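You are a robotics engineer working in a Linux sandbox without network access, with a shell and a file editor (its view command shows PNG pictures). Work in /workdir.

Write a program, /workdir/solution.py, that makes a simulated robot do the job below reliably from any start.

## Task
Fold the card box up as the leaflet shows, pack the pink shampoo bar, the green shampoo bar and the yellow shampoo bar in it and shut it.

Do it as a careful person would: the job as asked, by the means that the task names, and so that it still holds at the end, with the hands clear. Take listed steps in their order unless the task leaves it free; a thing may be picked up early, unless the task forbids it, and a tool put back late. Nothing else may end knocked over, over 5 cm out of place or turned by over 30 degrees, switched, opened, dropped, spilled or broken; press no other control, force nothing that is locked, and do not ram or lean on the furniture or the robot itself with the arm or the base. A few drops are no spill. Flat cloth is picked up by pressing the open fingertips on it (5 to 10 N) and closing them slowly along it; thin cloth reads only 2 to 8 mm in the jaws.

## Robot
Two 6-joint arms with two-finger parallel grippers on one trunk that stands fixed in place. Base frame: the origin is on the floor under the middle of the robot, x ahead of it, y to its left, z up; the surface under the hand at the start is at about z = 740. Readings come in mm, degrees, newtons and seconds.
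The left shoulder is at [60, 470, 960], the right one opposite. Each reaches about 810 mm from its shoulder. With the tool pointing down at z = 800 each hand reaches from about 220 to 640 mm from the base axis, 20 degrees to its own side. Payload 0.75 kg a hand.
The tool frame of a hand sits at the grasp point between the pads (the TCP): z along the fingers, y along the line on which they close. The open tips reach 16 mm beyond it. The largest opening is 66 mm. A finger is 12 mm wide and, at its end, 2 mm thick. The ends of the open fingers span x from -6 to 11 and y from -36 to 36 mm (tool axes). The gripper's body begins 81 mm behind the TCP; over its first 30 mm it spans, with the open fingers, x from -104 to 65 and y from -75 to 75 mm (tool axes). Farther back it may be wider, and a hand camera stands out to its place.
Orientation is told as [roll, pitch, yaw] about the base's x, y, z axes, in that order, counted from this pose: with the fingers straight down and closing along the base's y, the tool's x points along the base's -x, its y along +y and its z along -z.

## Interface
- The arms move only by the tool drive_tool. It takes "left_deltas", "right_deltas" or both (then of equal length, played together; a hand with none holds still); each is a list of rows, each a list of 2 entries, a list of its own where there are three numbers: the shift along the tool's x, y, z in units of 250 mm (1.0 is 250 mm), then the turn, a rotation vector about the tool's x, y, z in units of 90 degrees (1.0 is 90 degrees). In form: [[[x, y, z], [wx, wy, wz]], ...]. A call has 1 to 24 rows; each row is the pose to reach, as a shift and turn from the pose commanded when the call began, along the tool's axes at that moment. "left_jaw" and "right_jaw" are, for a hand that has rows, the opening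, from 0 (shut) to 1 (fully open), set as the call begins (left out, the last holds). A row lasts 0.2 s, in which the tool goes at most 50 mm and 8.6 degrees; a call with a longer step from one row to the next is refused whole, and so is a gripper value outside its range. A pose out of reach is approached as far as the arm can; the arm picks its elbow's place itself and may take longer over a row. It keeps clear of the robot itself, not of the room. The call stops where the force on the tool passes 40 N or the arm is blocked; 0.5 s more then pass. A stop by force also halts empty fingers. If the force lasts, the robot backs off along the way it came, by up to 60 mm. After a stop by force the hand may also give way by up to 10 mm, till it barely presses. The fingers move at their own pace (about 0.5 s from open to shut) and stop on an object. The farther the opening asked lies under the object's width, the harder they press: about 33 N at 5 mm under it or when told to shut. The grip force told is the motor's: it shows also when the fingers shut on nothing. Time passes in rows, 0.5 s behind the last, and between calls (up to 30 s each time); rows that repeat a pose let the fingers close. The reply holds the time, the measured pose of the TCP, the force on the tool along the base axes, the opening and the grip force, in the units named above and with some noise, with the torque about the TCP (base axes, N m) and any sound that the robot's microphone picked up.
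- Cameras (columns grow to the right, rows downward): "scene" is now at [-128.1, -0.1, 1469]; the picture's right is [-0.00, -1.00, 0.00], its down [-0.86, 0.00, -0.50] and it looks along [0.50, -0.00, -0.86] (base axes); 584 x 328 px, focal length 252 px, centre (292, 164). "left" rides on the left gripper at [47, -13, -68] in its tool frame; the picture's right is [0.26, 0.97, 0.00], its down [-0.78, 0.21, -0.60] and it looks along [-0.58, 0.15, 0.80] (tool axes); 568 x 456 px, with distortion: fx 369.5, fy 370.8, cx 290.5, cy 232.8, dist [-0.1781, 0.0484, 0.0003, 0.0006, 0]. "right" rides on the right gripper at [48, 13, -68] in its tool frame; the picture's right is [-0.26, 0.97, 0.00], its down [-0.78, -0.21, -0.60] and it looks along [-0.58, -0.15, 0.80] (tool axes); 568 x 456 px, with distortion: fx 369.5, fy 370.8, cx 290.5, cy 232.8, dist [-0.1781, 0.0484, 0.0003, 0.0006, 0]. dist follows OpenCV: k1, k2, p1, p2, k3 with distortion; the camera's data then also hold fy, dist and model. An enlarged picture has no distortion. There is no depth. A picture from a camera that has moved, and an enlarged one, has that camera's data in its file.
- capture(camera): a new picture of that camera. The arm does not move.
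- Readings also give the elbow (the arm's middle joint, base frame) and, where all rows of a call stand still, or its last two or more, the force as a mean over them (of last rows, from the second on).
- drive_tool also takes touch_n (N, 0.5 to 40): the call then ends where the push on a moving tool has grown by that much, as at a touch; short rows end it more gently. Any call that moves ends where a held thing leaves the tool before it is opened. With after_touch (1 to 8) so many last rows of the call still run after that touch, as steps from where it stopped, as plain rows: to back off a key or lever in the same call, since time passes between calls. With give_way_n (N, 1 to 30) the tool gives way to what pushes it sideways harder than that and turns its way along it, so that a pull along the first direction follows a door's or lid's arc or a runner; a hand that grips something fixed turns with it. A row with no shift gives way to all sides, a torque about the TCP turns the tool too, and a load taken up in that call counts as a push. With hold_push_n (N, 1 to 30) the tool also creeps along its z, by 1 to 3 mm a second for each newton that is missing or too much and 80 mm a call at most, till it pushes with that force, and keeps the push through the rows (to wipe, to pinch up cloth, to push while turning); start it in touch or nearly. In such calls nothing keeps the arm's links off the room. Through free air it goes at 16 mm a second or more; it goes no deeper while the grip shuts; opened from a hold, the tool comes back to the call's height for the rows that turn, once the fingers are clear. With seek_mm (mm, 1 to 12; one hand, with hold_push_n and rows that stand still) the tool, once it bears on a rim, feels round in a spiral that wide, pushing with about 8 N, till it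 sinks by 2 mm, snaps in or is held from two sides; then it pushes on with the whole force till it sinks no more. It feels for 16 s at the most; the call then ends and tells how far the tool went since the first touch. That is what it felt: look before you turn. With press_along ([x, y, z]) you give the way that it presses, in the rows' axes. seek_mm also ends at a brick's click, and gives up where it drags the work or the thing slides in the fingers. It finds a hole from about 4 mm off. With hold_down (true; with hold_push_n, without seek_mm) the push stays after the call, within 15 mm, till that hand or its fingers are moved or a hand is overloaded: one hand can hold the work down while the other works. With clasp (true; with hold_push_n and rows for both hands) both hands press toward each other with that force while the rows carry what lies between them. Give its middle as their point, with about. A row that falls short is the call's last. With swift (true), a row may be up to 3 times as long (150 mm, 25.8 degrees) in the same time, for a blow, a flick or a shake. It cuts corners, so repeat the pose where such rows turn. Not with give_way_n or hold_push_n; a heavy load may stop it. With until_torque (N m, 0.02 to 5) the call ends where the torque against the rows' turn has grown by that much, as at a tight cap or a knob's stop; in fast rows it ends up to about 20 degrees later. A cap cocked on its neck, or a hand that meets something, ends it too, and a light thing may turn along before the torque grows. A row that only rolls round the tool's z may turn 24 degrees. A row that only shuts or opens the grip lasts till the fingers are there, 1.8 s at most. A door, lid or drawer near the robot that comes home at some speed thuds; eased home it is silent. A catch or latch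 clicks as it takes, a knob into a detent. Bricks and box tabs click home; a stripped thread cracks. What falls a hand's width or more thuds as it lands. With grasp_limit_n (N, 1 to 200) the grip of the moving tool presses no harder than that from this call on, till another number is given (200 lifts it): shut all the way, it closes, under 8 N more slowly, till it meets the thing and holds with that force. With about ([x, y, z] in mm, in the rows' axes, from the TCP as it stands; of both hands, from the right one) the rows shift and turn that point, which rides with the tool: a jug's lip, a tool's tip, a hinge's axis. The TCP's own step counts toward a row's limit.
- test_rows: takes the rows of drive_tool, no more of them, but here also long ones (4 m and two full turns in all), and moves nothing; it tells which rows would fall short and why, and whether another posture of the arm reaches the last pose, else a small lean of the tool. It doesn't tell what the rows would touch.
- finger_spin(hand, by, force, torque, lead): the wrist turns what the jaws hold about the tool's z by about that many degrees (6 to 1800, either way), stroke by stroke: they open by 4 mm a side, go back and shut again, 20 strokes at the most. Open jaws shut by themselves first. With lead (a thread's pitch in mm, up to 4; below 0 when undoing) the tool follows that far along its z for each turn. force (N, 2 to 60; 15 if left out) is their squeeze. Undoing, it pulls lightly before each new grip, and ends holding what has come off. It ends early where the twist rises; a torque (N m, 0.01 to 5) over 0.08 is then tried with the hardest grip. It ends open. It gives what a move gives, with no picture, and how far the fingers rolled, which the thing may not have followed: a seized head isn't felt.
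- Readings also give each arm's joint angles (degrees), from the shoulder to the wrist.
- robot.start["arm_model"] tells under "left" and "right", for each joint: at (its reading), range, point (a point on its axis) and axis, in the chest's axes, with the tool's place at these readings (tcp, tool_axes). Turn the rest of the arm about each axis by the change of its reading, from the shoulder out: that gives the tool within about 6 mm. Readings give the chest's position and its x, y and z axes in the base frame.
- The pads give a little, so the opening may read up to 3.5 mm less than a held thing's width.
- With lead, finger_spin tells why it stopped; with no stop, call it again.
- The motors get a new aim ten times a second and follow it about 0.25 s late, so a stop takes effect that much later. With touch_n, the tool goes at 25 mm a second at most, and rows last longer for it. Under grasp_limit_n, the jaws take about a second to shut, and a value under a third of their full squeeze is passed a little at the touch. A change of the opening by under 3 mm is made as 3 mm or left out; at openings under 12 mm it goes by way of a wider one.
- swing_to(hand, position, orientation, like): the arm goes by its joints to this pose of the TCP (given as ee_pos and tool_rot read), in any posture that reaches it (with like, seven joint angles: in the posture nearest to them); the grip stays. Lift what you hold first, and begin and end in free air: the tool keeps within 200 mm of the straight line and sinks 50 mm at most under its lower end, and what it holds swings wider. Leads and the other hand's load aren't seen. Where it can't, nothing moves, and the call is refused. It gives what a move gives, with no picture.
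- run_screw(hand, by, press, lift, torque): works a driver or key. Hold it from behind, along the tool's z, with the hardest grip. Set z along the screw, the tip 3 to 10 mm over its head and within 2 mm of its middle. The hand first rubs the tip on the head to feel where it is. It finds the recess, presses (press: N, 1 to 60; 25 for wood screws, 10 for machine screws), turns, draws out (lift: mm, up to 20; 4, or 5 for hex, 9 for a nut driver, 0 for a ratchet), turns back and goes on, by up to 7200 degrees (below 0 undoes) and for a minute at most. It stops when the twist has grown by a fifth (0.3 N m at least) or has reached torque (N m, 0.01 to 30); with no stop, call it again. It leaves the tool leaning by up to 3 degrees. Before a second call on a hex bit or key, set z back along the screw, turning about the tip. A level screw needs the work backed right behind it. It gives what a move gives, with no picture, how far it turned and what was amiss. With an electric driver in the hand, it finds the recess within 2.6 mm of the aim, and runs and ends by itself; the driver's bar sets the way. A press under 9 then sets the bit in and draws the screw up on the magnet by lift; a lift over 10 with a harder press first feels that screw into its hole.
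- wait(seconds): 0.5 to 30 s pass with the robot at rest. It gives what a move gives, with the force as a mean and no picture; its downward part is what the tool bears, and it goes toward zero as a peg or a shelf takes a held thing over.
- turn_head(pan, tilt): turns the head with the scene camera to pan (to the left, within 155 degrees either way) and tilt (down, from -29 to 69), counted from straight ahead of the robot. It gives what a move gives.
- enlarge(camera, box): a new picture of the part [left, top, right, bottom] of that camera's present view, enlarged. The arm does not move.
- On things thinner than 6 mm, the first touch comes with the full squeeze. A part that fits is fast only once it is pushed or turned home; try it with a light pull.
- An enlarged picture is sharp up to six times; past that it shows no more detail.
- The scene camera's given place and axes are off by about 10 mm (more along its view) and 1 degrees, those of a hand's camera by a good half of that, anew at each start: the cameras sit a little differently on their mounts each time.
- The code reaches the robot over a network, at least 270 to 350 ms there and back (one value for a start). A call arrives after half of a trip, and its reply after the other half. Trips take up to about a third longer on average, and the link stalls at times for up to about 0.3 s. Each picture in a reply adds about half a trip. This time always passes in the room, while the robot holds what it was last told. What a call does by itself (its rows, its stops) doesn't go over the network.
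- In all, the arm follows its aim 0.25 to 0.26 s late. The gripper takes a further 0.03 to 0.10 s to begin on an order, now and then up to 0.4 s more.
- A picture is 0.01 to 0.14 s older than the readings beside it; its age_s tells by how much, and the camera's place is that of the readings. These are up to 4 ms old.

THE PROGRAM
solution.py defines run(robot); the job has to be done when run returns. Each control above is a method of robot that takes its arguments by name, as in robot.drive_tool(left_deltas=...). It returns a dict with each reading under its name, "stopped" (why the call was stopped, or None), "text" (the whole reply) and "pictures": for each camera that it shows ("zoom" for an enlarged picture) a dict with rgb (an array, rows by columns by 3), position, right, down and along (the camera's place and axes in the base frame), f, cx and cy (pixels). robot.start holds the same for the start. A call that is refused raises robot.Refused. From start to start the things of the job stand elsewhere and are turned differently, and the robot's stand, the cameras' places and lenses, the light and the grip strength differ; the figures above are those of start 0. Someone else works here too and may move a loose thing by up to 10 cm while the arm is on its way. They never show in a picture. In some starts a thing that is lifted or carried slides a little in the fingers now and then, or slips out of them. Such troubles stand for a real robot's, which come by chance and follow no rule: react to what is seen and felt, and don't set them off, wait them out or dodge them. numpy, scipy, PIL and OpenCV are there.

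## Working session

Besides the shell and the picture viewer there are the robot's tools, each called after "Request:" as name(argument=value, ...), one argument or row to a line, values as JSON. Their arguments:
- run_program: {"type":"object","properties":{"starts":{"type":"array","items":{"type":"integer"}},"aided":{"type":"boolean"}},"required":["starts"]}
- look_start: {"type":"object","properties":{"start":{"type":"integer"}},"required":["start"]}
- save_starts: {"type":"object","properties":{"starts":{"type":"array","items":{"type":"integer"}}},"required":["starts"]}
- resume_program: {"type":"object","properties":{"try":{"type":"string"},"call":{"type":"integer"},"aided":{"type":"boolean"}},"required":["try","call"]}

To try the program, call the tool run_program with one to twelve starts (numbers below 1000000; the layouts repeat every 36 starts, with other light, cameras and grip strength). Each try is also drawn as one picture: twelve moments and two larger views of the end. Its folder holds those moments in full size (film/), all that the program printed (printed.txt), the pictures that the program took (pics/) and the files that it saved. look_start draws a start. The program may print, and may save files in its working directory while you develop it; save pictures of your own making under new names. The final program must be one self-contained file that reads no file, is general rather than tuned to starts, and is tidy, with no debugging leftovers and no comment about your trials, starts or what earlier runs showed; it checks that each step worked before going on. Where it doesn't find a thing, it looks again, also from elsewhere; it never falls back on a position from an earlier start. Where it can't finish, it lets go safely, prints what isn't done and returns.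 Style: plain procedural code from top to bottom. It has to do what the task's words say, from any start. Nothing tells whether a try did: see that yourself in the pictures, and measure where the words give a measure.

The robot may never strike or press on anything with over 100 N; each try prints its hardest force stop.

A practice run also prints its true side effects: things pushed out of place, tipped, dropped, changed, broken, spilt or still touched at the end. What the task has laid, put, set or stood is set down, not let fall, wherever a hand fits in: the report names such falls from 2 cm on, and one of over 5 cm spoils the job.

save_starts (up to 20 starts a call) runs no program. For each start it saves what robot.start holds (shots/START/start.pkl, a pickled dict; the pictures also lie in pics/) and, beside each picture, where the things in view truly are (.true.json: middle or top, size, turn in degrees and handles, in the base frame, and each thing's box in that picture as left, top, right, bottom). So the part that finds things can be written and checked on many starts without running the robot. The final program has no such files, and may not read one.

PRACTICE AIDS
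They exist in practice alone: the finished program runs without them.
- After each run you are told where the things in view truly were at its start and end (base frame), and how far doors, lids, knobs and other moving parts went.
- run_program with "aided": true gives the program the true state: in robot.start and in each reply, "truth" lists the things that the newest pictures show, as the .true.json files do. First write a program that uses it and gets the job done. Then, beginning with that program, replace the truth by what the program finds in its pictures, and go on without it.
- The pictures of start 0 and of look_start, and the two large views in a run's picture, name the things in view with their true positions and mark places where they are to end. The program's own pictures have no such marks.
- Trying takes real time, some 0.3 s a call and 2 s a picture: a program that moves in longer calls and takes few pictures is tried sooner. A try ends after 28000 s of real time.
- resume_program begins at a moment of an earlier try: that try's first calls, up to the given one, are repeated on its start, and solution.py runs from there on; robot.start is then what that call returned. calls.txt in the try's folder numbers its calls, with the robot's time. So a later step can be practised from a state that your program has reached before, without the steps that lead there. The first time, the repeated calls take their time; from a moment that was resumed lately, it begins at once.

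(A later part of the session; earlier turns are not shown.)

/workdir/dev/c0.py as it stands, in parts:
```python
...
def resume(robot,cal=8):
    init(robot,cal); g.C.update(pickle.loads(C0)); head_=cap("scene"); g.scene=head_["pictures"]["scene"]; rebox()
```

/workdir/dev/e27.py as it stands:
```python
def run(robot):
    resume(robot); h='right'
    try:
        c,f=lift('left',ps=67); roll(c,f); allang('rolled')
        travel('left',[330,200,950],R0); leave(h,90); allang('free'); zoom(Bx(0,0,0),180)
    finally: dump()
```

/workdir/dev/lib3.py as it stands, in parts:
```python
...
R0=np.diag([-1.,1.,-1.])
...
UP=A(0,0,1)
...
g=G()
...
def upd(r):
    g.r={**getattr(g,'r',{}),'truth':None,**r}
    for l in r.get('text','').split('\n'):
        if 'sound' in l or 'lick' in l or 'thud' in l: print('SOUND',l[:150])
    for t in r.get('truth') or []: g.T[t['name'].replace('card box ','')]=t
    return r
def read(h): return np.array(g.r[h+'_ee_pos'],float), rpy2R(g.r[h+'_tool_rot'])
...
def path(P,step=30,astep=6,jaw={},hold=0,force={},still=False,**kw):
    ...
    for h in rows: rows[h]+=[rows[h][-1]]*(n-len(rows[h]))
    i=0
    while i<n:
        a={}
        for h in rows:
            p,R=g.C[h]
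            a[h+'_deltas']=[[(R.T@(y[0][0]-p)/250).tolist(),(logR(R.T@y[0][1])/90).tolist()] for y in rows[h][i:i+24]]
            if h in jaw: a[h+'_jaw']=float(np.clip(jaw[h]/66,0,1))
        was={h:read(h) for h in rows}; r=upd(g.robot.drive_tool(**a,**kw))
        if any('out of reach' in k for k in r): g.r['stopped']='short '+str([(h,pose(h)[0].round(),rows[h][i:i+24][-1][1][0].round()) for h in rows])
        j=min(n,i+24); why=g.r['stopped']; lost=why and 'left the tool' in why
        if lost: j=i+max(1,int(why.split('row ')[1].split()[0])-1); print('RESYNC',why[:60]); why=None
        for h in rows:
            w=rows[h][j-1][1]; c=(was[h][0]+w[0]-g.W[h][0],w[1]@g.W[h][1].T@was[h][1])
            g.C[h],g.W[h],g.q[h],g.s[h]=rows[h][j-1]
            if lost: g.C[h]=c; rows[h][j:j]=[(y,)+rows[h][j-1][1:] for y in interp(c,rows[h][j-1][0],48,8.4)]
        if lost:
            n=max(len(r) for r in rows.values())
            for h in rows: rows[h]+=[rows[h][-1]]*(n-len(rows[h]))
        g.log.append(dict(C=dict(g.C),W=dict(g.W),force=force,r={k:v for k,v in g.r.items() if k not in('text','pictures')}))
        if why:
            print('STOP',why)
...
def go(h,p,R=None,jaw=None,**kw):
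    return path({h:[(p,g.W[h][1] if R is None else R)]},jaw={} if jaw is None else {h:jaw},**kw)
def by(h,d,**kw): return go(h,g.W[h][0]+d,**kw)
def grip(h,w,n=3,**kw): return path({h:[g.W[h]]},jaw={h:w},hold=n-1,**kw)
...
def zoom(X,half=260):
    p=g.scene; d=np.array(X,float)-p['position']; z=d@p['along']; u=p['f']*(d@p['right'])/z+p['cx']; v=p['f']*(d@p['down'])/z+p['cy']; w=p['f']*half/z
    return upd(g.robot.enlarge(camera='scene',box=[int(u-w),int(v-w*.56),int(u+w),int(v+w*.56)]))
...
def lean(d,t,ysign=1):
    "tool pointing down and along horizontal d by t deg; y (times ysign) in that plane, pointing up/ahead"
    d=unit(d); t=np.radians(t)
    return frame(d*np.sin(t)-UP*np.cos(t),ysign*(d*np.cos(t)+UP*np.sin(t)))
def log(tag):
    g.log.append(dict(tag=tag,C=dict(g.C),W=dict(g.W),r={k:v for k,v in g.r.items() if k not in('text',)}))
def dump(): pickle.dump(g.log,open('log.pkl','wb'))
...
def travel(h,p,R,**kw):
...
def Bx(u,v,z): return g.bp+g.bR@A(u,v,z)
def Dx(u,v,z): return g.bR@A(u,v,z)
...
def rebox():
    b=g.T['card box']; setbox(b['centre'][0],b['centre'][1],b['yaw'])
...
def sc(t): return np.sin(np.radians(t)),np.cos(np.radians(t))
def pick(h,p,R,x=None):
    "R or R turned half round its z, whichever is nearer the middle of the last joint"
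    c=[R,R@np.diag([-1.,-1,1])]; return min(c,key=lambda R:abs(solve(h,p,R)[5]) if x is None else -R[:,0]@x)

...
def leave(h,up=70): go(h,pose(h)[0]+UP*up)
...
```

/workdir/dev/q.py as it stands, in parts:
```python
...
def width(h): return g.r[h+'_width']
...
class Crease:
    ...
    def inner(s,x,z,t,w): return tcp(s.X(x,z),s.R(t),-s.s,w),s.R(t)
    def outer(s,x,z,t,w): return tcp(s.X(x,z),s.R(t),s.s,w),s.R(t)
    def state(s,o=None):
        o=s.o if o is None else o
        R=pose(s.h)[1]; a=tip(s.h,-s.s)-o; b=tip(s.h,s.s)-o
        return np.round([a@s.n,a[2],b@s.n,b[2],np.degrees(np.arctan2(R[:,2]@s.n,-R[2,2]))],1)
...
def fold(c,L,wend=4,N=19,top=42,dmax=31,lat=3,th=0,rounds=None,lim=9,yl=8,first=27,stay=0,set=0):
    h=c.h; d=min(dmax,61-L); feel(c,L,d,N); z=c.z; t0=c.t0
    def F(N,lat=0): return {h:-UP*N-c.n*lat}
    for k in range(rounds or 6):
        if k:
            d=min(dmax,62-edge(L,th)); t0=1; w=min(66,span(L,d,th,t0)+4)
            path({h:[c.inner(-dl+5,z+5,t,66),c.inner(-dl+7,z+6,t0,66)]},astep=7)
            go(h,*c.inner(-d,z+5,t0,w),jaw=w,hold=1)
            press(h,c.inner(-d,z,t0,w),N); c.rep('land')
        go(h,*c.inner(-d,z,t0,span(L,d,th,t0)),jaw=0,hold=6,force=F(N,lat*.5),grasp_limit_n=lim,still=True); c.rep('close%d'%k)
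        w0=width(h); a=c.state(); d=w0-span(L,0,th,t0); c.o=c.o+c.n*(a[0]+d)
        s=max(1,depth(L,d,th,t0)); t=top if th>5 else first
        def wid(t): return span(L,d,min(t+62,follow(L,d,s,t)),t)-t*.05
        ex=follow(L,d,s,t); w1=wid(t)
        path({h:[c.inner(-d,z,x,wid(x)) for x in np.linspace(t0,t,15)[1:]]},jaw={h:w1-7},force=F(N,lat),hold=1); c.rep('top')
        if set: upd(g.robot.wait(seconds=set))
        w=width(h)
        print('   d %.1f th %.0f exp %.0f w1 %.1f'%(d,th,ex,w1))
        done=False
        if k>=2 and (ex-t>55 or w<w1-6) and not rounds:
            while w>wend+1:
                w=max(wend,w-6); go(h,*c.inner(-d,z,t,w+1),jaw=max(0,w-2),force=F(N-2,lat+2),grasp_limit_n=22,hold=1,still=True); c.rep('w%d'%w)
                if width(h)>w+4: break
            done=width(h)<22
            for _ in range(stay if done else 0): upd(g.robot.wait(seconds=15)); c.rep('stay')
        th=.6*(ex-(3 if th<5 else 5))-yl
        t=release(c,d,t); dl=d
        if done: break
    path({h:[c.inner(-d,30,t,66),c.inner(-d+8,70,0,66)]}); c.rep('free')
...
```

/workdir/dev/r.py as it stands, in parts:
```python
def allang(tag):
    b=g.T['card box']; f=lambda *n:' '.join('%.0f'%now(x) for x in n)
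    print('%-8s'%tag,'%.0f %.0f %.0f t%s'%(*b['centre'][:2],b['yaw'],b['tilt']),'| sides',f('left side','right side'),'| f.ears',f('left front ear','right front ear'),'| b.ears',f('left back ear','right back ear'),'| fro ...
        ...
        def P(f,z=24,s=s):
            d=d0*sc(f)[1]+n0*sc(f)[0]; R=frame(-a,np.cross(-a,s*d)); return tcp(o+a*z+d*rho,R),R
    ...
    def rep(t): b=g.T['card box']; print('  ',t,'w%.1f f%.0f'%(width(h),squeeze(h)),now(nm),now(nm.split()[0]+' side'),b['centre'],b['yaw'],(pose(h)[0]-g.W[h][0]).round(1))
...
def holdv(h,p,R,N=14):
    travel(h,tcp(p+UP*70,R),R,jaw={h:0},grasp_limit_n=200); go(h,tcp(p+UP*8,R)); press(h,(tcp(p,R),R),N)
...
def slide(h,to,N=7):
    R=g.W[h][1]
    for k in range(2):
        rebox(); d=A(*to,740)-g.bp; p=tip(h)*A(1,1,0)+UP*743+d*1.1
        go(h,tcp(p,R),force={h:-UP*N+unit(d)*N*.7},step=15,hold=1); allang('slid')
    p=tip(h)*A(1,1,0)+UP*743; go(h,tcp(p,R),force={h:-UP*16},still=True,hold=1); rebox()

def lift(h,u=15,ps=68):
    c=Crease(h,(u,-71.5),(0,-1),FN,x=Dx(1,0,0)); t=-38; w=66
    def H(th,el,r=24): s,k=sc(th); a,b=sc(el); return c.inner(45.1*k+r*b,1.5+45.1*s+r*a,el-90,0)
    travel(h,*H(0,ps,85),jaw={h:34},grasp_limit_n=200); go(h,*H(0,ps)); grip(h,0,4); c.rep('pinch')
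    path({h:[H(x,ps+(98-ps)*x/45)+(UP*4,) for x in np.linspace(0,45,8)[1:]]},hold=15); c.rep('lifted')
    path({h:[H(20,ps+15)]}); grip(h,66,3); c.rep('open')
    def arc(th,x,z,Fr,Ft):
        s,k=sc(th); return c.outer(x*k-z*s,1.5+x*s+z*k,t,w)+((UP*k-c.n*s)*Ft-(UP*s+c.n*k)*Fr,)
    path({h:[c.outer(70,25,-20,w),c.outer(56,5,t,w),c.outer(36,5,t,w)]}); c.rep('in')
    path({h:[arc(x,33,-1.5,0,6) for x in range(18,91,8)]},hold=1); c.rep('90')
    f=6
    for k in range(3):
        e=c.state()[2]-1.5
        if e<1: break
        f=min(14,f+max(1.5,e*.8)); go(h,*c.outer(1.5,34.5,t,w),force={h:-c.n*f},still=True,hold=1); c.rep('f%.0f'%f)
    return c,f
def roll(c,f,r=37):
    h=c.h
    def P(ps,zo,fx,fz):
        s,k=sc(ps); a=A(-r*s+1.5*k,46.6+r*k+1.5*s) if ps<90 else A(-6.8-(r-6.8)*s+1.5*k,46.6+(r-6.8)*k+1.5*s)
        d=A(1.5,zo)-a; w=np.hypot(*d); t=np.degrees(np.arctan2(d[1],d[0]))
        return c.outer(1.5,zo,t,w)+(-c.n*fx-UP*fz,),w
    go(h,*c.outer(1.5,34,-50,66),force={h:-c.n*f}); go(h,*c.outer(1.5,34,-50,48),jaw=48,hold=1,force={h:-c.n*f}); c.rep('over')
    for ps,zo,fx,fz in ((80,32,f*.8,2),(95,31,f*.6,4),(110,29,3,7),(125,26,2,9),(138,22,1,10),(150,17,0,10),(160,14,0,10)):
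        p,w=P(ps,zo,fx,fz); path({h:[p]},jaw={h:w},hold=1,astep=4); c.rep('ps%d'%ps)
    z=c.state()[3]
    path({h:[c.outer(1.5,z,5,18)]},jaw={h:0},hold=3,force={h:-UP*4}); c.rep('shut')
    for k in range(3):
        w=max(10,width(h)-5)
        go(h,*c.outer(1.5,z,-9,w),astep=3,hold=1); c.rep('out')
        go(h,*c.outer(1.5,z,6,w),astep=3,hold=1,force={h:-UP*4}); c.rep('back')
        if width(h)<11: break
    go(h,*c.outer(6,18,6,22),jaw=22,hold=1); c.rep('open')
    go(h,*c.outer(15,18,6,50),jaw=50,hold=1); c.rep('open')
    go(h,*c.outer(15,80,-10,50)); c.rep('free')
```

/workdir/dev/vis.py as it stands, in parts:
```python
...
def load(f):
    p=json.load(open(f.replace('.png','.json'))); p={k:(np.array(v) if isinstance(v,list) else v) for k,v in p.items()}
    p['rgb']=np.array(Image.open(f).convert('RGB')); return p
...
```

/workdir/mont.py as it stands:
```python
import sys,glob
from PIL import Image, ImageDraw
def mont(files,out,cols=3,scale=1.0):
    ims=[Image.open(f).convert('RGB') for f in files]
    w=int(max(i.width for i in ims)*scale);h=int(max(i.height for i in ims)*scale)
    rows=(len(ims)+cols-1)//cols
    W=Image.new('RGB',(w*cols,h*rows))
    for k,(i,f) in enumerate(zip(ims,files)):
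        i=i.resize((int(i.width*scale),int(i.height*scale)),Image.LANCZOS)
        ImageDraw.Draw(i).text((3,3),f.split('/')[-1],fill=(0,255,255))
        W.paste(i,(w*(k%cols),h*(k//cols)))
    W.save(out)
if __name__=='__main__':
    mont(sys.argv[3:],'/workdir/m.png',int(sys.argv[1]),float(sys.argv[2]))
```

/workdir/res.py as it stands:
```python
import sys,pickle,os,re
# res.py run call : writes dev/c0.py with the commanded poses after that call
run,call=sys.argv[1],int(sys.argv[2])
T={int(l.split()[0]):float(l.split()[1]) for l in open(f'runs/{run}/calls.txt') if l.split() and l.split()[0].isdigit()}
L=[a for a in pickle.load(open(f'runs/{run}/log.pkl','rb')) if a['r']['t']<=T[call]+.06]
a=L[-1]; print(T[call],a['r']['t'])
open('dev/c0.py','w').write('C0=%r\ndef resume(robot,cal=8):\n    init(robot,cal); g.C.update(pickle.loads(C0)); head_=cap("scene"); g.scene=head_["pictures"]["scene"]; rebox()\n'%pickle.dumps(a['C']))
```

```bash
cd /workdir
python3 - <<'E'
s=open('/workdir/dev/lib3.py').read()
s=s.replace("w=rows[h][j-1][1]; c=(was[h][0]+w[0]-g.W[h][0],w[1]@g.W[h][1].T@was[h][1])","c=(read(h)[0]+UP*2,read(h)[1])").replace("was={h:read(h) for h in rows}; ","")
open('/workdir/dev/lib3.py','w').write(s)
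s=open('/workdir/dev/r.py').read()
old=s[s.index("    for ps,zo,fx,fz in ((80,32,f*.8,2)"):s.index("    for k in range(3):\n        w=max(10,width(h)-5)")]
new='''    for ps,zo,fx,fz in ((80,32,f*.8,2),(95,31,f*.6,4),(110,29,3,7)):
        p,w=P(ps,zo,fx,fz); path({h:[p]},jaw={h:w},hold=1,astep=4); c.rep('ps%d'%ps)
    go(h,*c.outer(1.5,26,-2,w),force={h:-UP*12-c.n*2},hold=1,astep=4); c.rep('load')
    path({h:[c.outer(1.5,z,t,w) for z,t,w in ((24,0,35),(21,2,31),(18,3,27),(16,4,23),(14,5,20))]},jaw={h:0},grasp_limit_n=7,force={h:-UP*12},hold=4); c.rep('soft')
    z=c.state()[3]
    path({h:[c.outer(1.5,z,5,18)]},jaw={h:0},grasp_limit_n=200,hold=3,force={h:-UP*6}); c.rep('shut')
'''
open('/workdir/dev/r.py','w').write(s.replace(old,new))
E
cat dev/lib3.py dev/q.py dev/r.py dev/c0.py dev/e27.py > solution.py && python3 -c "import solution"
```

```text
(no output)
```

Request:
resume_program(
  try="059_start8",
  call=150,
  aided=true,
)

```text
start 8: the program ran to its end; ended at 447 s after 25 calls; force stops 0; side effects: none; picture: runs/065_start8/film.png
truly, at the start (base frame, mm): card box middle [400.0, 9.0, 741.0], turned 172.0 degrees; shampoo bar middle [300.0, 353.0, 759.0], turned -102.0 degrees; card box inside top [400.0, 7.0, 743.0], turned 172.0 degrees; shampoo bar middle [386.0, 325.0, 759.0], turned -116.0 degrees; shampoo bar middle [471.0, 297.0, 759.0], turned -105.0 degrees; card box right side middle [282.0, 26.0, 741.0], turned to 0.0 degrees (shut 90.0, open 0.0); card box right back ear middle [269.0, -66.0, 741.0], turned to 0.0 degrees (shut 90.0, open 0.0); card box right front ear middle [297.0, 122.0, 741.0], turned to -0.0 degrees (shut 90.0, open 0.0); drying board middle [386.0, 325.0, 744.0], turned -108.0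 degrees; card box back wall middle [387.0, -84.0, 741.0], turned to -0.0 degrees (shut 90.0, open 0.0); card box front wall middle [414.0, 102.0, 741.0], turned to -0.0 degrees (shut 90.0, open 0.0); card box right lid wing middle [265.0, -159.0, 741.0], turned to 0.0 degrees (shut 90.0, open 0.0); card box wall top middle [418.0, 128.0, 741.0], turned to -0.0 degrees (shut 90.0, open 0.0); card box inner wall middle [422.0, 153.0, 741.0], turned to 0.0 degrees (shut 90.0, open 0.0); card box lid middle [374.0, -172.0, 741.0], turned to 0.0 degrees (shut 90.0, open 0.0); card box left side middle [518.0, -8.0, 741.0], turned to 0.0 degrees (shut 90.0, open 0.0)
truly, at the end (base frame, mm): card box middle [348.0, -94.0, 741.0], turned 175.0 degrees; shampoo bar middle [300.0, 353.0, 759.0], turned -102.0 degrees; card box inside top [348.0, -96.0, 743.0], turned 175.0 degrees; shampoo bar middle [386.0, 325.0, 759.0], turned -116.0 degrees; shampoo bar middle [471.0, 297.0, 759.0], turned -105.0 degrees; card box left back ear middle [413.0, -173.0, 764.0], turned to 78.6 degrees (shut 90.0, open 0.0); card box back wall middle [340.0, -188.0, 742.0], turned to 0.0 degrees (shut 90.0, open 0.0); card box left side middle [444.0, -102.0, 764.0], turned to 88.8 degrees (shut 90.0, open 0.0); card box wall top middle [354.0, -26.0, 787.0], turned to 80.4 degrees (shut 90.0, open 0.0); card box right back ear middle [271.0, -157.0, 764.0], turned to 86.3 degrees (shut 90.0, open 0.0); card box inner wall middle [353.0, -29.0, 766.0], turned to 98.5 degrees (shut 90.0, open 0.0); card box front wall middle [354.0, -22.0, 764.0], turned to 89.4 degrees (shut 90.0, open 0.0); card box left front ear middle [422.0, -32.0, 765.0], turned to 89.6 degrees (shut 90.0, open 0.0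); card box right side middle [251.0, -86.0, 764.0], turned to 88.8 degrees (shut 90.0, open 0.0); card box lid middle [332.0, -277.0, 742.0], turned to -0.0 degrees (shut 90.0, open 0.0); card box left lid wing middle [440.0, -289.0, 742.0], turned to 0.1 degrees (shut 90.0, open 0.0)
truly, parts that move: card box right side turns from 90 (shut) to 0 (open) degrees: 0 at the start, 0 to 90.5 on the way, 88.8 at the end; card box right back ear turns from 90 (shut) to 0 (open) degrees: 0 at the start, 0 to 86.3 on the way, 86.3 at the end; card box right front ear turns from 90 (shut) to 0 (open) degrees: -0 at the start, -0 to -0 on the way, -0 at the end; card box back wall turns from 90 (shut) to 0 (open) degrees: -0 at the start, -0 to 1.9 on the way, 0 at the end; card box front wall turns from 90 (shut) to 0 (open) degrees: -0 at the start, -0 to 90.7 on the way, 89.4 at the end; card box right lid wing turns from 90 (shut) to 0 (open) degrees: 0 at the start, 0 to 0 on the way, 0 at the end; card box wall top turns from 90 (shut) to 0 (open) degrees: -0 at the start, -0 to 98.8 on the way, 80.4 at the end; card box inner wall turns from 90 (shut) to 0 (open) degrees: 0 at the start, -1 to 108.6 on the way, 98.5 at the end
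pinch  w1.8 f34 [ 53.1  23.2  54.7  22.5 -23.1] F4 349 -91 175  [0.1, 66.1, 0.6, 86.6, nan, 86.8]
lifted w1.8 f33 [28.4 58.8 30.2 59.   8.2] F-3 349 -91 175 2 [40.1, 56.6, -0.5, 86.5, nan, 86.8]
open   w66.0 f0 [12.9 45.5 78.3 36.1 -8.2] F-3 349 -91 175  [19.4, 62.6, -1.0, 86.5, nan, 86.8]
in     w66.0 f0 [-16.6  45.2  35.5   4.8 -37.8] F4 349 -91 175  [19.4, 62.6, -1.0, 86.5, nan, 86.8]
90     w66.0 f0 [-50.1  73.3   2.   32.7 -37.9] F1 349 -91 175  [87.2, 62.6, -1.0, 89.3, nan, 86.6]
over   w48.1 f1 [-31.3  76.   -0.7  38.9 -50.5] F5 349 -92 175  [90.7, 62.6, -1.0, 94.7, nan, 86.8]
ps80   w44.5 f1 [-38.6  55.4  -0.5  32.5 -31. ] F5 349 -92 175  [90.7, 75.4, 2.2, 93.6, nan, 87.8]
ps95   w41.5 f0 [-39.1  43.9  -0.3  29.1 -20.9] F3 349 -92 175  [90.5, 91.3, 4.6, 93.3, nan, 89.5]
ps110  w38.5 f0 [-37.3  35.    0.2  26.2 -13.2] F7 349 -92 175  [90.7, 98.6, 12.6, 92.8, nan, 90.5]
load   w38.7 f1 [-35.3  13.9   3.4  13.1  -1.2] F6 349 -92 176  [90.6, 98.8, 42.1, 91.9, nan, 90.6]
soft   w27.6 f9 [-27.1   2.9   0.4   5.2   4.9] F7 349 -92 175  [90.4, 98.2, 57.0, 90.0, nan, 90.6]
shut   w8.7 f29 [-8.9  3.  -0.3  4.   6.2] F16 349 -92 175  [90.4, 71.5, 108.6, 89.9, nan, 88.4]
out    w10.3 f33 [-11.4   3.7  -1.2   2.2  -8.5] F-5 349 -92 175  [89.7, 71.4, 107.8, 89.6, nan, 88.4]
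SOUND heard: click, click
back   w9.4 f31 [-8.6  2.7  0.8  3.7  6.5] F8 349 -91 175  [90.6, 80.1, 100.2, 90.1, nan, 88.8]
open   w22.5 f0 [-14.7  11.3   7.7  14.    6.7] F-7 349 -91 175  [89.4, 80.4, 98.5, 89.6, nan, 88.8]
open   w50.5 f0 [-30.2   8.5  20.   14.5   6.8] F1 349 -92 175  [89.4, 80.4, 98.5, 89.6, nan, 88.8]
free   w50.5 f0 [-35.5  87.5  14.3  78.8  -9.9] F-2 349 -92 175  [89.4, 80.4, 98.5, 89.6, nan, 88.8]
rolled   349 -92 175 t0 | sides 89 89 | f.ears 90 nan | b.ears 79 86 | front 89 80 98 | lid 0 -0 nan 0 nan
free     348 -94 175 t0 | sides 89 89 | f.ears 90 nan | b.ears 79 86 | front 89 80 98 | lid 0 -0 nan 0 nan
```

```bash
cd /workdir
tail -3 runs/065_start8/calls.txt
cp dev/r.py dev/r_065.py
python3 - <<'E'
s=open('/workdir/dev/q.py').read()
s=s.replace("        th=.6*(ex-(3 if th<5 else 5))-yl\n","        ex-=3 if th<5 else 5; th=min(.8*(ex-15),.6*ex-2) if set else .6*ex-yl\n")
open('/workdir/dev/q.py','w').write(s)
E
cat > dev/e28.py <<'E'
def run(robot):
    resume(robot); h='right'
    try:
        rebox(); R=lean(Dx(0,-1,0),20); R=pick(h,Bx(0,25,20),R)
        holdv(h,Bx(0,20,3),R,8); slide(h,(388,-100)); leave(h,80); allang('moved')
        rebox(); fold(Crease(h,(-92.3,196),(-1,0),['left lid wing','lid']),35.7,wend=4,stay=1,set=2); allang('far')
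        rebox(); fold(Crease(h,(92.3,196),(1,0),['right lid wing','lid']),35.7,wend=4,stay=1,set=2); allang('near')
        rebox(); fold(Crease(h,(0,249.6),(0,1),['lid flap','lid']),36.7,wend=12,stay=1,set=2); allang('flap')
        leave(h,90); zoom(Bx(0,100,0),250); allang('free')
    finally: dump()
E
N=$(tail -1 runs/065_start8/calls.txt | cut -d' ' -f1); python3 res.py 065_start8 $N && cat dev/lib3.py dev/q.py dev/r.py dev/c0.py dev/e28.py > solution.py && python3 -c "import solution"
```

```text
173 444.8 s drive_tool
174 446.5 s drive_tool
175 446.9 s enlarge
446.9 446.5
```

Request:
resume_program(
  try="065_start8",
  call=175,
  aided=true,
)

```text
start 8: the program ran to its end; ended at 729 s after 122 calls; force stops 0; side effects: none; picture: runs/066_start8/film.png
truly, at the start (base frame, mm): card box middle [400.0, 9.0, 741.0], turned 172.0 degrees; shampoo bar middle [300.0, 353.0, 759.0], turned -102.0 degrees; card box inside top [400.0, 7.0, 743.0], turned 172.0 degrees; shampoo bar middle [386.0, 325.0, 759.0], turned -116.0 degrees; shampoo bar middle [471.0, 297.0, 759.0], turned -105.0 degrees; card box right side middle [282.0, 26.0, 741.0], turned to 0.0 degrees (shut 90.0, open 0.0); card box right back ear middle [269.0, -66.0, 741.0], turned to 0.0 degrees (shut 90.0, open 0.0); card box right front ear middle [297.0, 122.0, 741.0], turned to -0.0 degrees (shut 90.0, open 0.0); drying board middle [386.0, 325.0, 744.0], turned -108.0 degrees; card box back wall middle [387.0, -84.0, 741.0], turned to -0.0 degrees (shut 90.0, open 0.0); card box front wall middle [414.0, 102.0, 741.0], turned to -0.0 degrees (shut 90.0, open 0.0); card box right lid wing middle [265.0, -159.0, 741.0], turned to 0.0 degrees (shut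 90.0, open 0.0); card box wall top middle [418.0, 128.0, 741.0], turned to -0.0 degrees (shut 90.0, open 0.0); card box inner wall middle [422.0, 153.0, 741.0], turned to 0.0 degrees (shut 90.0, open 0.0); card box lid middle [374.0, -172.0, 741.0], turned to 0.0 degrees (shut 90.0, open 0.0); card box left side middle [518.0, -8.0, 741.0], turned to 0.0 degrees (shut 90.0, open 0.0)
truly, at the end (base frame, mm): card box middle [374.0, -105.0, 742.0], turned 172.0 degrees; shampoo bar middle [300.0, 353.0, 759.0], turned -102.0 degrees; card box inside top [374.0, -107.0, 743.0], turned 172.0 degrees; shampoo bar middle [386.0, 325.0, 759.0], turned -116.0 degrees; shampoo bar middle [471.0, 297.0, 759.0], turned -105.0 degrees; card box lid flap middle [339.0, -349.0, 760.0], turned to 99.1 degrees (shut 90.0, open 0.0); card box left lid wing middle [440.0, -302.0, 758.0], turned to 87.8 degrees (shut 90.0, open 0.0); card box lid middle [348.0, -286.0, 742.0], turned to 0.0 degrees (shut 90.0, open 0.0); card box right lid wing middle [240.0, -274.0, 742.0], turned to 0.7 degrees (shut 90.0, open 0.0); card box back wall middle [361.0, -198.0, 742.0], turned to -0.0 degrees (shut 90.0, open 0.0); card box left back ear middle [435.0, -188.0, 764.0], turned to 78.4 degrees (shut 90.0, open 0.0); drying board middle [386.0, 325.0, 744.0], turned -108.0 degrees; card box right back ear middle [293.0, -164.0, 764.0], turned to 86.0 degrees (shut 90.0, open 0.0); card box wall top middle [383.0, -37.0, 787.0], turned to 80.9 degrees (shut 90.0, open 0.0); card box front wall middle [384.0, -34.0, 764.0], turned to 89.4 degrees (shut 90.0, open 0.0); card box left side middle [470.0, -118.0, 764.0], turned to 88.7 degrees (shut 90.0, open 0.0)
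truly, parts that move: card box right side turns from 90 (shut) to 0 (open) degrees: 0 at the start, 0 to 90.5 on the way, 88.7 at the end; card box right back ear turns from 90 (shut) to 0 (open) degrees: 0 at the start, 0 to 86.3 on the way, 86 at the end; card box right front ear turns from 90 (shut) to 0 (open) degrees: -0 at the start, -0 to -0 on the way, -0 at the end; card box back wall turns from 90 (shut) to 0 (open) degrees: -0 at the start, -0.1 to 1.9 on the way, -0 at the end; card box front wall turns from 90 (shut) to 0 (open) degrees: -0 at the start, -0 to 90.7 on the way, 89.4 at the end; card box right lid wing turns from 90 (shut) to 0 (open) degrees: 0 at the start, -0.3 to 2 on the way, 0.7 at the end; card box wall top turns from 90 (shut) to 0 (open) degrees: -0 at the start, -0 to 98.8 on the way, 80.9 at the end; card box inner wall turns from 90 (shut) to 0 (open) degrees: 0 at the start, -1 to 108.6 on the way, 98 at the end
 0.0]
   d 15.3 th 27 exp 88 w1 32.9
open   w64.0 f0 [-15.6   4.3  30.5  48.7  44. ] F12 380 -102 172  [0.7, 0.1]
land   w57.9 f0 [-35.3   2.3  22.6   4.1   1.8] F17 380 -102 172  [0.7, 0.0]
close2 w36.3 f2 [-30.6   2.4   5.7   3.3   1.4] F12 376 -102 172  [0.7, 0.0]
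top    w13.3 f0 [-12.6   4.4  -2.9  13.5  43.1] F24 375 -102 172  [0.7, 0.0]
   d 13.2 th 48 exp 115 w1 22.5
w7     w3.8 f0 [-11.6   4.3  -8.8   6.9  43.5] F22 374 -103 172  [0.7, 0.0]
w4     w4.8 f0 [-11.6   4.2  -8.1   7.5  43.9] F21 374 -103 172  [0.7, 0.0]
stay   w5.4 f0 [-12.    4.2  -8.2   8.   44. ] F24 375 -103 172  [0.7, 0.1]
open   w63.8 f0 [-13.8   4.3  32.3  48.4  43.8] F12 375 -102 172  [0.7, 0.1]
free   w65.5 f0 [-9.1 70.7 56.4 72.3  1.5] F-3 375 -102 172  [0.7, 0.0]
near     375 -102 172 t0 | sides 89 89 | f.ears nan nan | b.ears 78 86 | front nan 81 nan | lid -0 0 0 88 1
inner  w65.2 f0 [-22.7   2.3  42.5   4.6   2. ] F25 375 -102 172  [0.3, -0.0]
outer  w65.5 f0 [-22.4   4.7  42.9  -0.2  -4.3] F19 375 -102 172  [0.3, 0.0]
both   w65.2 f0 [-22.5   1.8  42.7  -0.3  -1.8] F34 375 -102 172  [0.3, -0.0]
close0 w60.1 f9 [-22.5   2.2  37.6   0.1  -1.9] F28 375 -102 172  [0.2, 0.0]
top    w54.3 f8 [-23.5   3.4  24.9  28.   26.9] F32 375 -102 172  [48.2, -0.0]
   d 23.3 th 0 exp 48 w1 53.5
open   w64.0 f0 [-23.4   3.5  33.5  32.8  27.3] F18 375 -102 172  [23.2, -0.0]
land   w65.4 f0 [-28.5   2.2  36.9   3.3   0.9] F19 375 -103 172  [23.2, -0.0]
close1 w63.4 f8 [-28.4   2.2  35.    3.3   0.9] F21 375 -103 172  [23.4, -0.0]
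top    w28.5 f0 [-31.    4.3  -9.7  23.3  41.7] F25 375 -103 172  [120.6, 0.0]
   d 30.3 th 24 exp 108 w1 36.8
open   w64.0 f0 [-30.9   4.6  16.4  47.7  42.3] F14 375 -103 172  [67.8, 0.0]
land   w50.9 f0 [-30.6   2.2  20.3   3.    0.9] F21 374 -104 172  [67.7, -0.0]
close2 w33.8 f7 [-29.5   2.4   4.3   2.6   0.3] F15 374 -105 172  [87.3, 0.0]
top    w17.8 f0 [-17.7   4.5  -4.3  16.2  41.1] F25 374 -105 172  [146.0, 0.0]
   d 16.7 th 60 exp 132 w1 25.7
w12    w8.2 f0 [-16.    4.4  -9.9   9.9  41.3] F21 374 -105 172  [164.8, 0.0]
stay   w8.1 f0 [-16.2   4.5 -10.1   9.9  41.5] F20 374 -105 172  [164.9, 0.0]
open   w64.0 f0 [-16.4   4.5  31.1  47.4  42.2] F12 374 -105 172  [99.1, 0.0]
free   w65.8 f0 [-8.9 69.  56.9 69.1  0.1] F-3 374 -105 172  [99.1, 0.0]
flap     374 -105 172 t0 | sides 89 89 | f.ears nan nan | b.ears 78 86 | front nan 81 nan | lid -0 0 99 88 1
free     374 -105 172 t0 | sides 89 nan | f.ears nan nan | b.ears 78 86 | front 89 81 nan | lid -0 0 99 88 1
```

```bash
cd /workdir && head -88 runs/066_start8/printed.txt | cut -c1-120
```

```text
slid     395 -100 172 t0 | sides 89 89 | f.ears 90 nan | b.ears 79 86 | front 89 80 98 | lid 0 -0 nan 0 nan
slid     388 -102 173 t0 | sides 89 89 | f.ears 90 nan | b.ears 79 86 | front 89 80 98 | lid 0 -0 nan 0 nan
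moved    386 -104 173 t0 | sides 89 89 | f.ears 90 nan | b.ears 79 86 | front 89 80 98 | lid 0 -0 nan 0 nan
inner  w65.5 f0 [-23.3   3.3  42.2   5.7   2.1] F21 386 -104 173  [0.2, 0.0]
outer  w65.2 f0 [-22.3   5.7  42.7   0.8  -4.4] F24 386 -104 173  [0.2, 0.0]
both   w65.8 f0 [-23.3   3.2  42.5   1.1  -1.8] F15 386 -104 173  [0.2, 0.0]
close0 w55.4 f10 [-23.1   3.   32.2   0.8  -2.3] F20 386 -104 173  [0.2, 0.0]
top    w43.0 f0 [-20.4   3.5  18.1  22.6  26.4] F14 386 -104 173  [16.1, 0.1]
   d 19.6 th 0 exp 45 w1 49.7
open   w65.5 f0 [-22.9   3.4  35.5  33.2  27. ] F12 384 -103 173  [16.1, 0.1]
land   w65.8 f0 [-28.1   3.1  37.7   4.2   1. ] F22 384 -103 173  [16.1, 0.1]
close1 w63.8 f8 [-28.2   3.   35.6   3.7   0.7] F22 384 -103 173  [15.9, 0.1]
top    w28.3 f0 [-32.4   3.  -11.2  21.8  41.6] F31 384 -103 173  [118.5, 0.1]
   d 31.1 th 22 exp 108 w1 37.1
open   w64.8 f0 [-32.8   3.3  15.4  46.5  41.9] F11 384 -103 173  [66.0, 0.1]
land   w50.7 f0 [-29.8   2.9  20.9   3.6   0.8] F21 384 -103 173  [66.0, 0.1]
close2 w32.7 f6 [-29.6   2.7   3.1   2.5  -0.4] F29 384 -103 173  [80.3, 0.1]
top    w16.6 f0 [-17.5   3.2  -5.   14.1  41.3] F28 384 -103 173  [143.9, 0.1]
   d 16.0 th 60 exp 132 w1 24.8
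w10    w7.9 f13 [-15.7   3.5  -9.8   8.7  41.5] F19 384 -103 173  [161.7, 0.1]
w4     w7.6 f26 [-15.    3.6  -9.4   8.7  41.9] F20 384 -103 173  [161.1, 0.1]
stay   w7.6 f26 [-15.3   3.6  -9.7   8.7  42. ] F19 384 -103 173  [161.1, 0.1]
open   w64.3 f0 [-16.5   3.4  31.5  46.3  41.8] F11 383 -103 173  [96.5, 0.1]
free   w65.5 f0 [-6.3 69.7 59.2 69.5 -0.2] F2 383 -103 173  [96.5, 0.0]
far      383 -103 173 t0 | sides 89 nan | f.ears 90 nan | b.ears 78 86 | front nan 81 nan | lid -0 0 0 96 0
inner  w65.5 f0 [-24.3   2.2  41.2   4.7   2.2] F17 383 -103 173  [0.2, 0.0]
outer  w65.7 f0 [-24.5   4.9  41.1   1.7  -2.8] F18 383 -103 173  [-0.3, 0.0]
both   w65.0 f0 [-24.7   2.1  40.2   3.9   1.6] F33 383 -103 173  [2.0, 0.1]
both   w64.6 f0 [-24.4   2.   40.2   2.    0. ] F29 383 -103 173  [0.0, 0.1]
close0 w64.2 f8 [-24.5   2.1  39.7   2.   -0.1] F27 383 -103 173  [-0.1, 0.1]
top    w48.8 f0 [-28.5   3.1  14.4  26.3  28.3] F25 382 -103 173  [0.2, 0.0]
   d 28.4 th 0 exp 52 w1 56.1
open   w64.3 f0 [-29.    3.3  27.3  34.3  28.8] F14 383 -103 173  [0.4, 0.1]
land   w65.4 f0 [-30.9   2.2  34.4   4.8   2.3] F23 384 -103 172  [0.4, 0.0]
close1 w46.4 f2 [-27.9   2.3  18.5   3.7   1.8] F15 382 -102 172  [0.5, 0.0]
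top    w24.6 f0 [-14.    4.2   3.9  21.2  43.4] F22 380 -102 172  [0.7, 0.0]
   d 15.3 th 27 exp 88 w1 32.9
open   w64.0 f0 [-15.6   4.3  30.5  48.7  44. ] F12 380 -102 172  [0.7, 0.1]
land   w57.9 f0 [-35.3   2.3  22.6   4.1   1.8] F17 380 -102 172  [0.7, 0.0]
close2 w36.3 f2 [-30.6   2.4   5.7   3.3   1.4] F12 376 -102 172  [0.7, 0.0]
top    w13.3 f0 [-12.6   4.4  -2.9  13.5  43.1] F24 375 -102 172  [0.7, 0.0]
   d 13.2 th 48 exp 115 w1 22.5
w7     w3.8 f0 [-11.6   4.3  -8.8   6.9  43.5] F22 374 -103 172  [0.7, 0.0]
w4     w4.8 f0 [-11.6   4.2  -8.1   7.5  43.9] F21 374 -103 172  [0.7, 0.0]
stay   w5.4 f0 [-12.    4.2  -8.2   8.   44. ] F24 375 -103 172  [0.7, 0.1]
open   w63.8 f0 [-13.8   4.3  32.3  48.4  43.8] F12 375 -102 172  [0.7, 0.1]
free   w65.5 f0 [-9.1 70.7 56.4 72.3  1.5] F-3 375 -102 172  [0.7, 0.0]
near     375 -102 172 t0 | sides 89 89 | f.ears nan nan | b.ears 78 86 | front nan 81 nan | lid -0 0 0 88 1
inner  w65.2 f0 [-22.7   2.3  42.5   4.6   2. ] F25 375 -102 172  [0.3, -0.0]
outer  w65.5 f0 [-22.4   4.7  42.9  -0.2  -4.3] F19 375 -102 172  [0.3, 0.0]
both   w65.2 f0 [-22.5   1.8  42.7  -0.3  -1.8] F34 375 -102 172  [0.3, -0.0]
close0 w60.1 f9 [-22.5   2.2  37.6   0.1  -1.9] F28 375 -102 172  [0.2, 0.0]
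top    w54.3 f8 [-23.5   3.4  24.9  28.   26.9] F32 375 -102 172  [48.2, -0.0]
   d 23.3 th 0 exp 48 w1 53.5
open   w64.0 f0 [-23.4   3.5  33.5  32.8  27.3] F18 375 -102 172  [23.2, -0.0]
land   w65.4 f0 [-28.5   2.2  36.9   3.3   0.9] F19 375 -103 172  [23.2, -0.0]
close1 w63.4 f8 [-28.4   2.2  35.    3.3   0.9] F21 375 -103 172  [23.4, -0.0]
top    w28.5 f0 [-31.    4.3  -9.7  23.3  41.7] F25 375 -103 172  [120.6, 0.0]
   d 30.3 th 24 exp 108 w1 36.8
open   w64.0 f0 [-30.9   4.6  16.4  47.7  42.3] F14 375 -103 172  [67.8, 0.0]
land   w50.9 f0 [-30.6   2.2  20.3   3.    0.9] F21 374 -104 172  [67.7, -0.0]
close2 w33.8 f7 [-29.5   2.4   4.3   2.6   0.3] F15 374 -105 172  [87.3, 0.0]
top    w17.8 f0 [-17.7   4.5  -4.3  16.2  41.1] F25 374 -105 172  [146.0, 0.0]
   d 16.7 th 60 exp 132 w1 25.7
w12    w8.2 f0 [-16.    4.4  -9.9   9.9  41.3] F21 374 -105 172  [164.8, 0.0]
stay   w8.1 f0 [-16.2   4.5 -10.1   9.9  41.5] F20 374 -105 172  [164.9, 0.0]
open   w64.0 f0 [-16.4   4.5  31.1  47.4  42.2] F12 374 -105 172  [99.1, 0.0]
free   w65.8 f0 [-8.9 69.  56.9 69.1  0.1] F-3 374 -105 172  [99.1, 0.0]
flap     374 -105 172 t0 | sides 89 89 | f.ears nan nan | b.ears 78 86 | front nan 81 nan | lid -0 0 99 88 1
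free     374 -105 172 t0 | sides 89 nan | f.ears nan nan | b.ears 78 86 | front 89 81 nan | lid -0 0 99 88 1
```

```bash
cd /workdir && python3 - <<'E'
import pickle
exec(open('dev/lib3.py').read())
L=pickle.load(open('runs/066_start8/log.pkl','rb')); last=None
for a in L:
    T={t['name']:t for t in a['r'].get('truth') or []}
    v=T.get('card box left lid wing',{}).get('now')
    if v is not None and (last is None or abs(v-last)>.5) and a['r']['t']>500: print(a['r']['t'],v,a['r']['right_ee_pos'],a['r']['right_tool_rot'],a['r']['right_width']); last=v
E
grep -n "" runs/066_start8/calls.txt | awk '{print $2,$1}' | sed -n 205,216p | tr '\n' ';'
```

```text
500.3 95.6 [425.9, -283.2, 771.3] [-43.4, 2.6, 90.3] 42.4
501.8 66.0 [430.0, -283.9, 775.2] [-43.3, 2.5, 90.4] 53.2
511.5 80.3 [439.7, -304.0, 757.4] [-0.9, 3.1, 89.6] 32.7
515.3 143.9 [416.2, -283.7, 762.1] [-42.5, 2.4, 90.3] 16.6
519.4 161.7 [414.6, -283.3, 759.4] [-42.6, 2.5, 90.4] 7.9
520.7 161.1 [415.0, -283.3, 759.4] [-43.0, 2.2, 90.2] 7.6
538.0 155.0 [415.7, -283.5, 760.6] [-43.3, 2.2, 90.3] 10.9
539.6 127.2 [419.9, -284.2, 764.3] [-43.2, 2.6, 90.1] 21.9
541.2 110.0 [423.4, -284.7, 767.8] [-43.1, 2.6, 90.3] 31.9
542.9 96.5 [427.4, -285.5, 771.4] [-43.0, 2.5, 90.1] 42.8
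606.1 95.1 [314.2, -295.2, 755.7] [42.0, 0.8, 89.5] 13.3
610.2 87.9 [316.6, -295.5, 752.2] [42.4, 0.9, 89.5] 3.8
505.6 205:205;506.9 206:206;509.2 207:207;511.5 208:208;515.3 209:209;518.1 210:210;519.4 211:211;520.7 212:212;536.5 213:213;538.0 214:214;539.6 215:215;541.2 216:216;
```

```bash
cd /workdir && ls runs/066_start8/pics | tail -4; python3 mont.py 2 1 $(ls runs/066_start8/pics/*zoom*.png | tail -1) runs/066_start8/film/05*.png
```

```text
217_scene.json
217_scene.png
346_zoom.json
346_zoom.png
```

View /workdir/m.png

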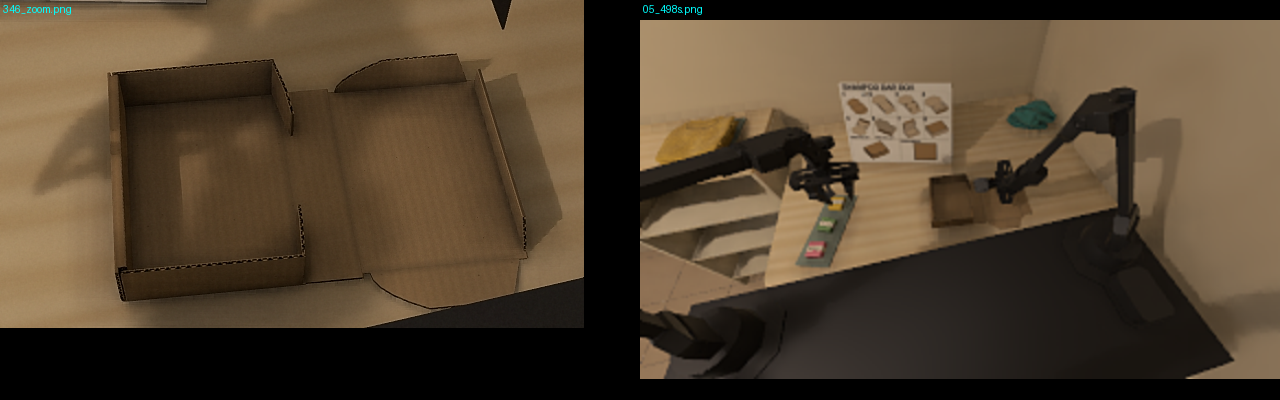

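```bash
cd /workdir
python3 - <<'E'
s=open('/workdir/dev/q.py').read()
s=s.replace("d=min(dmax,61-L); feel","d=min(dmax,56-L); feel")
open('/workdir/dev/q.py','w').write(s)
E
cat >> dev/r.py <<'E'
LN=['back wall','lid','lid flap','left lid wing','right lid wing']
def shut(h,u=0):
    c=Crease(h,(u,71.5),(0,1),LN); t=-42; w=66
    def H(th,el,r=22): s,k=sc(th); a,b=sc(el); return c.inner(178*k+r*b,1.5+178*s+r*a,el-90,0)
    travel(h,*H(0,92,80),jaw={h:34},grasp_limit_n=200); go(h,*H(0,92)); grip(h,0,4); c.rep('pinch')
    path({h:[H(x,92+x*.7) for x in np.linspace(0,42,8)[1:]]},hold=8); c.rep('lifted')
    path({h:[H(20,105)]}); grip(h,66,3); c.rep('open')
    path({h:[c.outer(205,60,-10,w),c.outer(185,15,t,w),c.outer(155,15,t,w)]}); c.rep('in')
    def P(th,ps,F=2,r=108):
        s,k=sc(th); a,b=sc(th+ps); return c.outer(45.1*k+r*b+1.5*a,1.5+45.1*s+r*a-1.5*b,t,w)+((UP*b-c.n*a)*F,)
    path({h:[P(x,10) for x in range(10,91,10)]+[P(90,20)]},hold=1); c.rep('up')
    leave('left',40); travel('left',[330,200,950],R0)
    for ps in (40,55,65,75,82,90):
        path({h:[P(90,x) for x in (ps-10,ps-5,ps)]},hold=1); c.rep('ps%d'%ps)
        if ps in(55,75): zoom(Bx(0,0,30),180)
    path({h:[P(90,90,8)]},hold=10); c.rep('press'); zoom(Bx(0,0,30),180)
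    path({h:[P(90,88,0)]},hold=3); c.rep('ease')
    by(h,UP*100); c.rep('free'); upd(g.robot.wait(seconds=10)); c.rep('later')
E
cat > dev/e29.py <<'E'
def run(robot):
    resume(robot); h='right'
    try:
        rebox(); fold(Crease(h,(92.3,196),(1,0),['right lid wing','left lid wing']),35.7,wend=4,set=2,top=36); allang('near')
        rebox(); R=lean(Dx(0,1,0),20,-1); holdv('left',Bx(0,-15,3),R,14); rebox()
        shut(h); zoom(Bx(0,0,30),180); allang('free')
    finally: dump()
E
N=$(tail -1 runs/066_start8/calls.txt | cut -d' ' -f1); echo $N; python3 res.py 066_start8 $N && cat dev/lib3.py dev/q.py dev/r.py dev/c0.py dev/e29.py > solution.py && python3 -c "import solution"
```

```text
297
728.3 727.9
```

Request:
resume_program(
  try="066_start8",
  call=297,
  aided=true,
)

```text
start 8: the program crashed; ended at 738 s after 4 calls; force stops 0; side effects: bar box lid is still touched; picture: runs/067_start8/film.png
truly, at the start (base frame, mm): card box middle [400.0, 9.0, 741.0], turned 172.0 degrees; shampoo bar middle [300.0, 353.0, 759.0], turned -102.0 degrees; card box inside top [400.0, 7.0, 743.0], turned 172.0 degrees; shampoo bar middle [386.0, 325.0, 759.0], turned -116.0 degrees; shampoo bar middle [471.0, 297.0, 759.0], turned -105.0 degrees; card box right side middle [282.0, 26.0, 741.0], turned to 0.0 degrees (shut 90.0, open 0.0); card box right back ear middle [269.0, -66.0, 741.0], turned to 0.0 degrees (shut 90.0, open 0.0); card box right front ear middle [297.0, 122.0, 741.0], turned to -0.0 degrees (shut 90.0, open 0.0); drying board middle [386.0, 325.0, 744.0], turned -108.0 degrees; card box back wall middle [387.0, -84.0, 741.0], turned to -0.0 degrees (shut 90.0, open 0.0); card box front wall middle [414.0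, 102.0, 741.0], turned to -0.0 degrees (shut 90.0, open 0.0); card box right lid wing middle [265.0, -159.0, 741.0], turned to 0.0 degrees (shut 90.0, open 0.0); card box wall top middle [418.0, 128.0, 741.0], turned to -0.0 degrees (shut 90.0, open 0.0); card box inner wall middle [422.0, 153.0, 741.0], turned to 0.0 degrees (shut 90.0, open 0.0); card box lid middle [374.0, -172.0, 741.0], turned to 0.0 degrees (shut 90.0, open 0.0); card box left side middle [518.0, -8.0, 741.0], turned to 0.0 degrees (shut 90.0, open 0.0)
truly, at the end (base frame, mm): card box middle [374.0, -105.0, 742.0], turned 172.0 degrees; shampoo bar middle [300.0, 353.0, 759.0], turned -102.0 degrees; card box inside top [374.0, -107.0, 743.0], turned 172.0 degrees; shampoo bar middle [386.0, 325.0, 759.0], turned -116.0 degrees; shampoo bar middle [471.0, 297.0, 759.0], turned -105.0 degrees; card box right lid wing middle [240.0, -274.0, 742.0], turned to 0.7 degrees (shut 90.0, open 0.0); card box lid middle [348.0, -286.0, 741.0], turned to 0.0 degrees (shut 90.0, open 0.0); card box lid flap middle [339.0, -349.0, 759.0], turned to 99.1 degrees (shut 90.0, open 0.0); card box right back ear middle [293.0, -164.0, 764.0], turned to 86.0 degrees (shut 90.0, open 0.0); card box back wall middle [361.0, -198.0, 742.0], turned to -0.0 degrees (shut 90.0, open 0.0); card box left lid wing middle [440.0, -302.0, 758.0], turned to 87.8 degrees (shut 90.0, open 0.0); card box right side middle [278.0, -91.0, 764.0], turned to 88.7 degrees (shut 90.0, open 0.0); card box left back ear middle [435.0, -188.0, 764.0], turned to 78.4 degrees (shut 90.0, open 0.0); drying board middle [386.0, 325.0, 744.0], turned -108.0 degrees; card box left side middle [470.0, -118.0, 764.0], turned to 88.7 degrees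 (shut 90.0, open 0.0); card box inner wall middle [383.0, -41.0, 765.0], turned to 98.0 degrees (shut 90.0, open 0.0)
truly, parts that move: card box right side turns from 90 (shut) to 0 (open) degrees: 0 at the start, 0 to 88.8 on the way, 88.7 at the end; card box right back ear turns from 90 (shut) to 0 (open) degrees: 0 at the start, 0 to 86.3 on the way, 86 at the end; card box right front ear turns from 90 (shut) to 0 (open) degrees: -0 at the start, -0 to -0 on the way, -0 at the end; card box back wall turns from 90 (shut) to 0 (open) degrees: -0 at the start, -0.1 to 0.1 on the way, -0 at the end; card box front wall turns from 90 (shut) to 0 (open) degrees: -0 at the start, -0 to 89.4 on the way, 89.4 at the end; card box right lid wing turns from 90 (shut) to 0 (open) degrees: 0 at the start, -0.3 to 2 on the way, 0.7 at the end; card box wall top turns from 90 (shut) to 0 (open) degrees: -0 at the start, -0 to 80.9 on the way, 80.9 at the end; card box inner wall turns from 90 (shut) to 0 (open) degrees: 0 at the start, 0 to 98.5 on the way, 98 at the end
STOP short [('right', array([ 244., -287.,  760.]), array([ 243., -285.,  760.]))]
Traceback (most recent call last):
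  File "solution.py", line 394, in run
    rebox(); fold(Crease(h,(92.3,196),(1,0),['right lid wing','left lid wing']),35.7,wend=4,set=2,top=36); allang('near')
             ~~~~^^^^^^^^^^^^^^^^^^^^^^^^^^^^^^^^^^^^^^^^^^^^^^^^^^^^^^^^^^^^^^^^^^^^^^^^^^^^^^^^^^^^^^^^
  File "solution.py", line 260, in fold
    h=c.h; d=min(dmax,56-L); feel(c,L,d,N); z=c.z; t0=c.t0
                             ~~~~^^^^^^^^^
  File "solution.py", line 251, in feel
    press(h,c.inner(-d,3,2,66),N); b=c.state(); c.rep('inner'); c.z=b[1]
    ~~~~~^^^^^^^^^^^^^^^^^^^^^^^^
  File "solution.py", line 247, in press
    path({h:[(p+UP*1.5,R)]+[(p,R,-UP*f) for f in np.linspace(0,N,6)[1:]]},hold=1,still=True,**kw)
    ~~~~^^^^^^^^^^^^^^^^^^^^^^^^^^^^^^^^^^^^^^^^^^^^^^^^^^^^^^^^^^^^^^^^^^^^^^^^^^^^^^^^^^^^^^^^^
  File "solution.py", line 110, in path
    raise Stop
<run_path>.Stop
```

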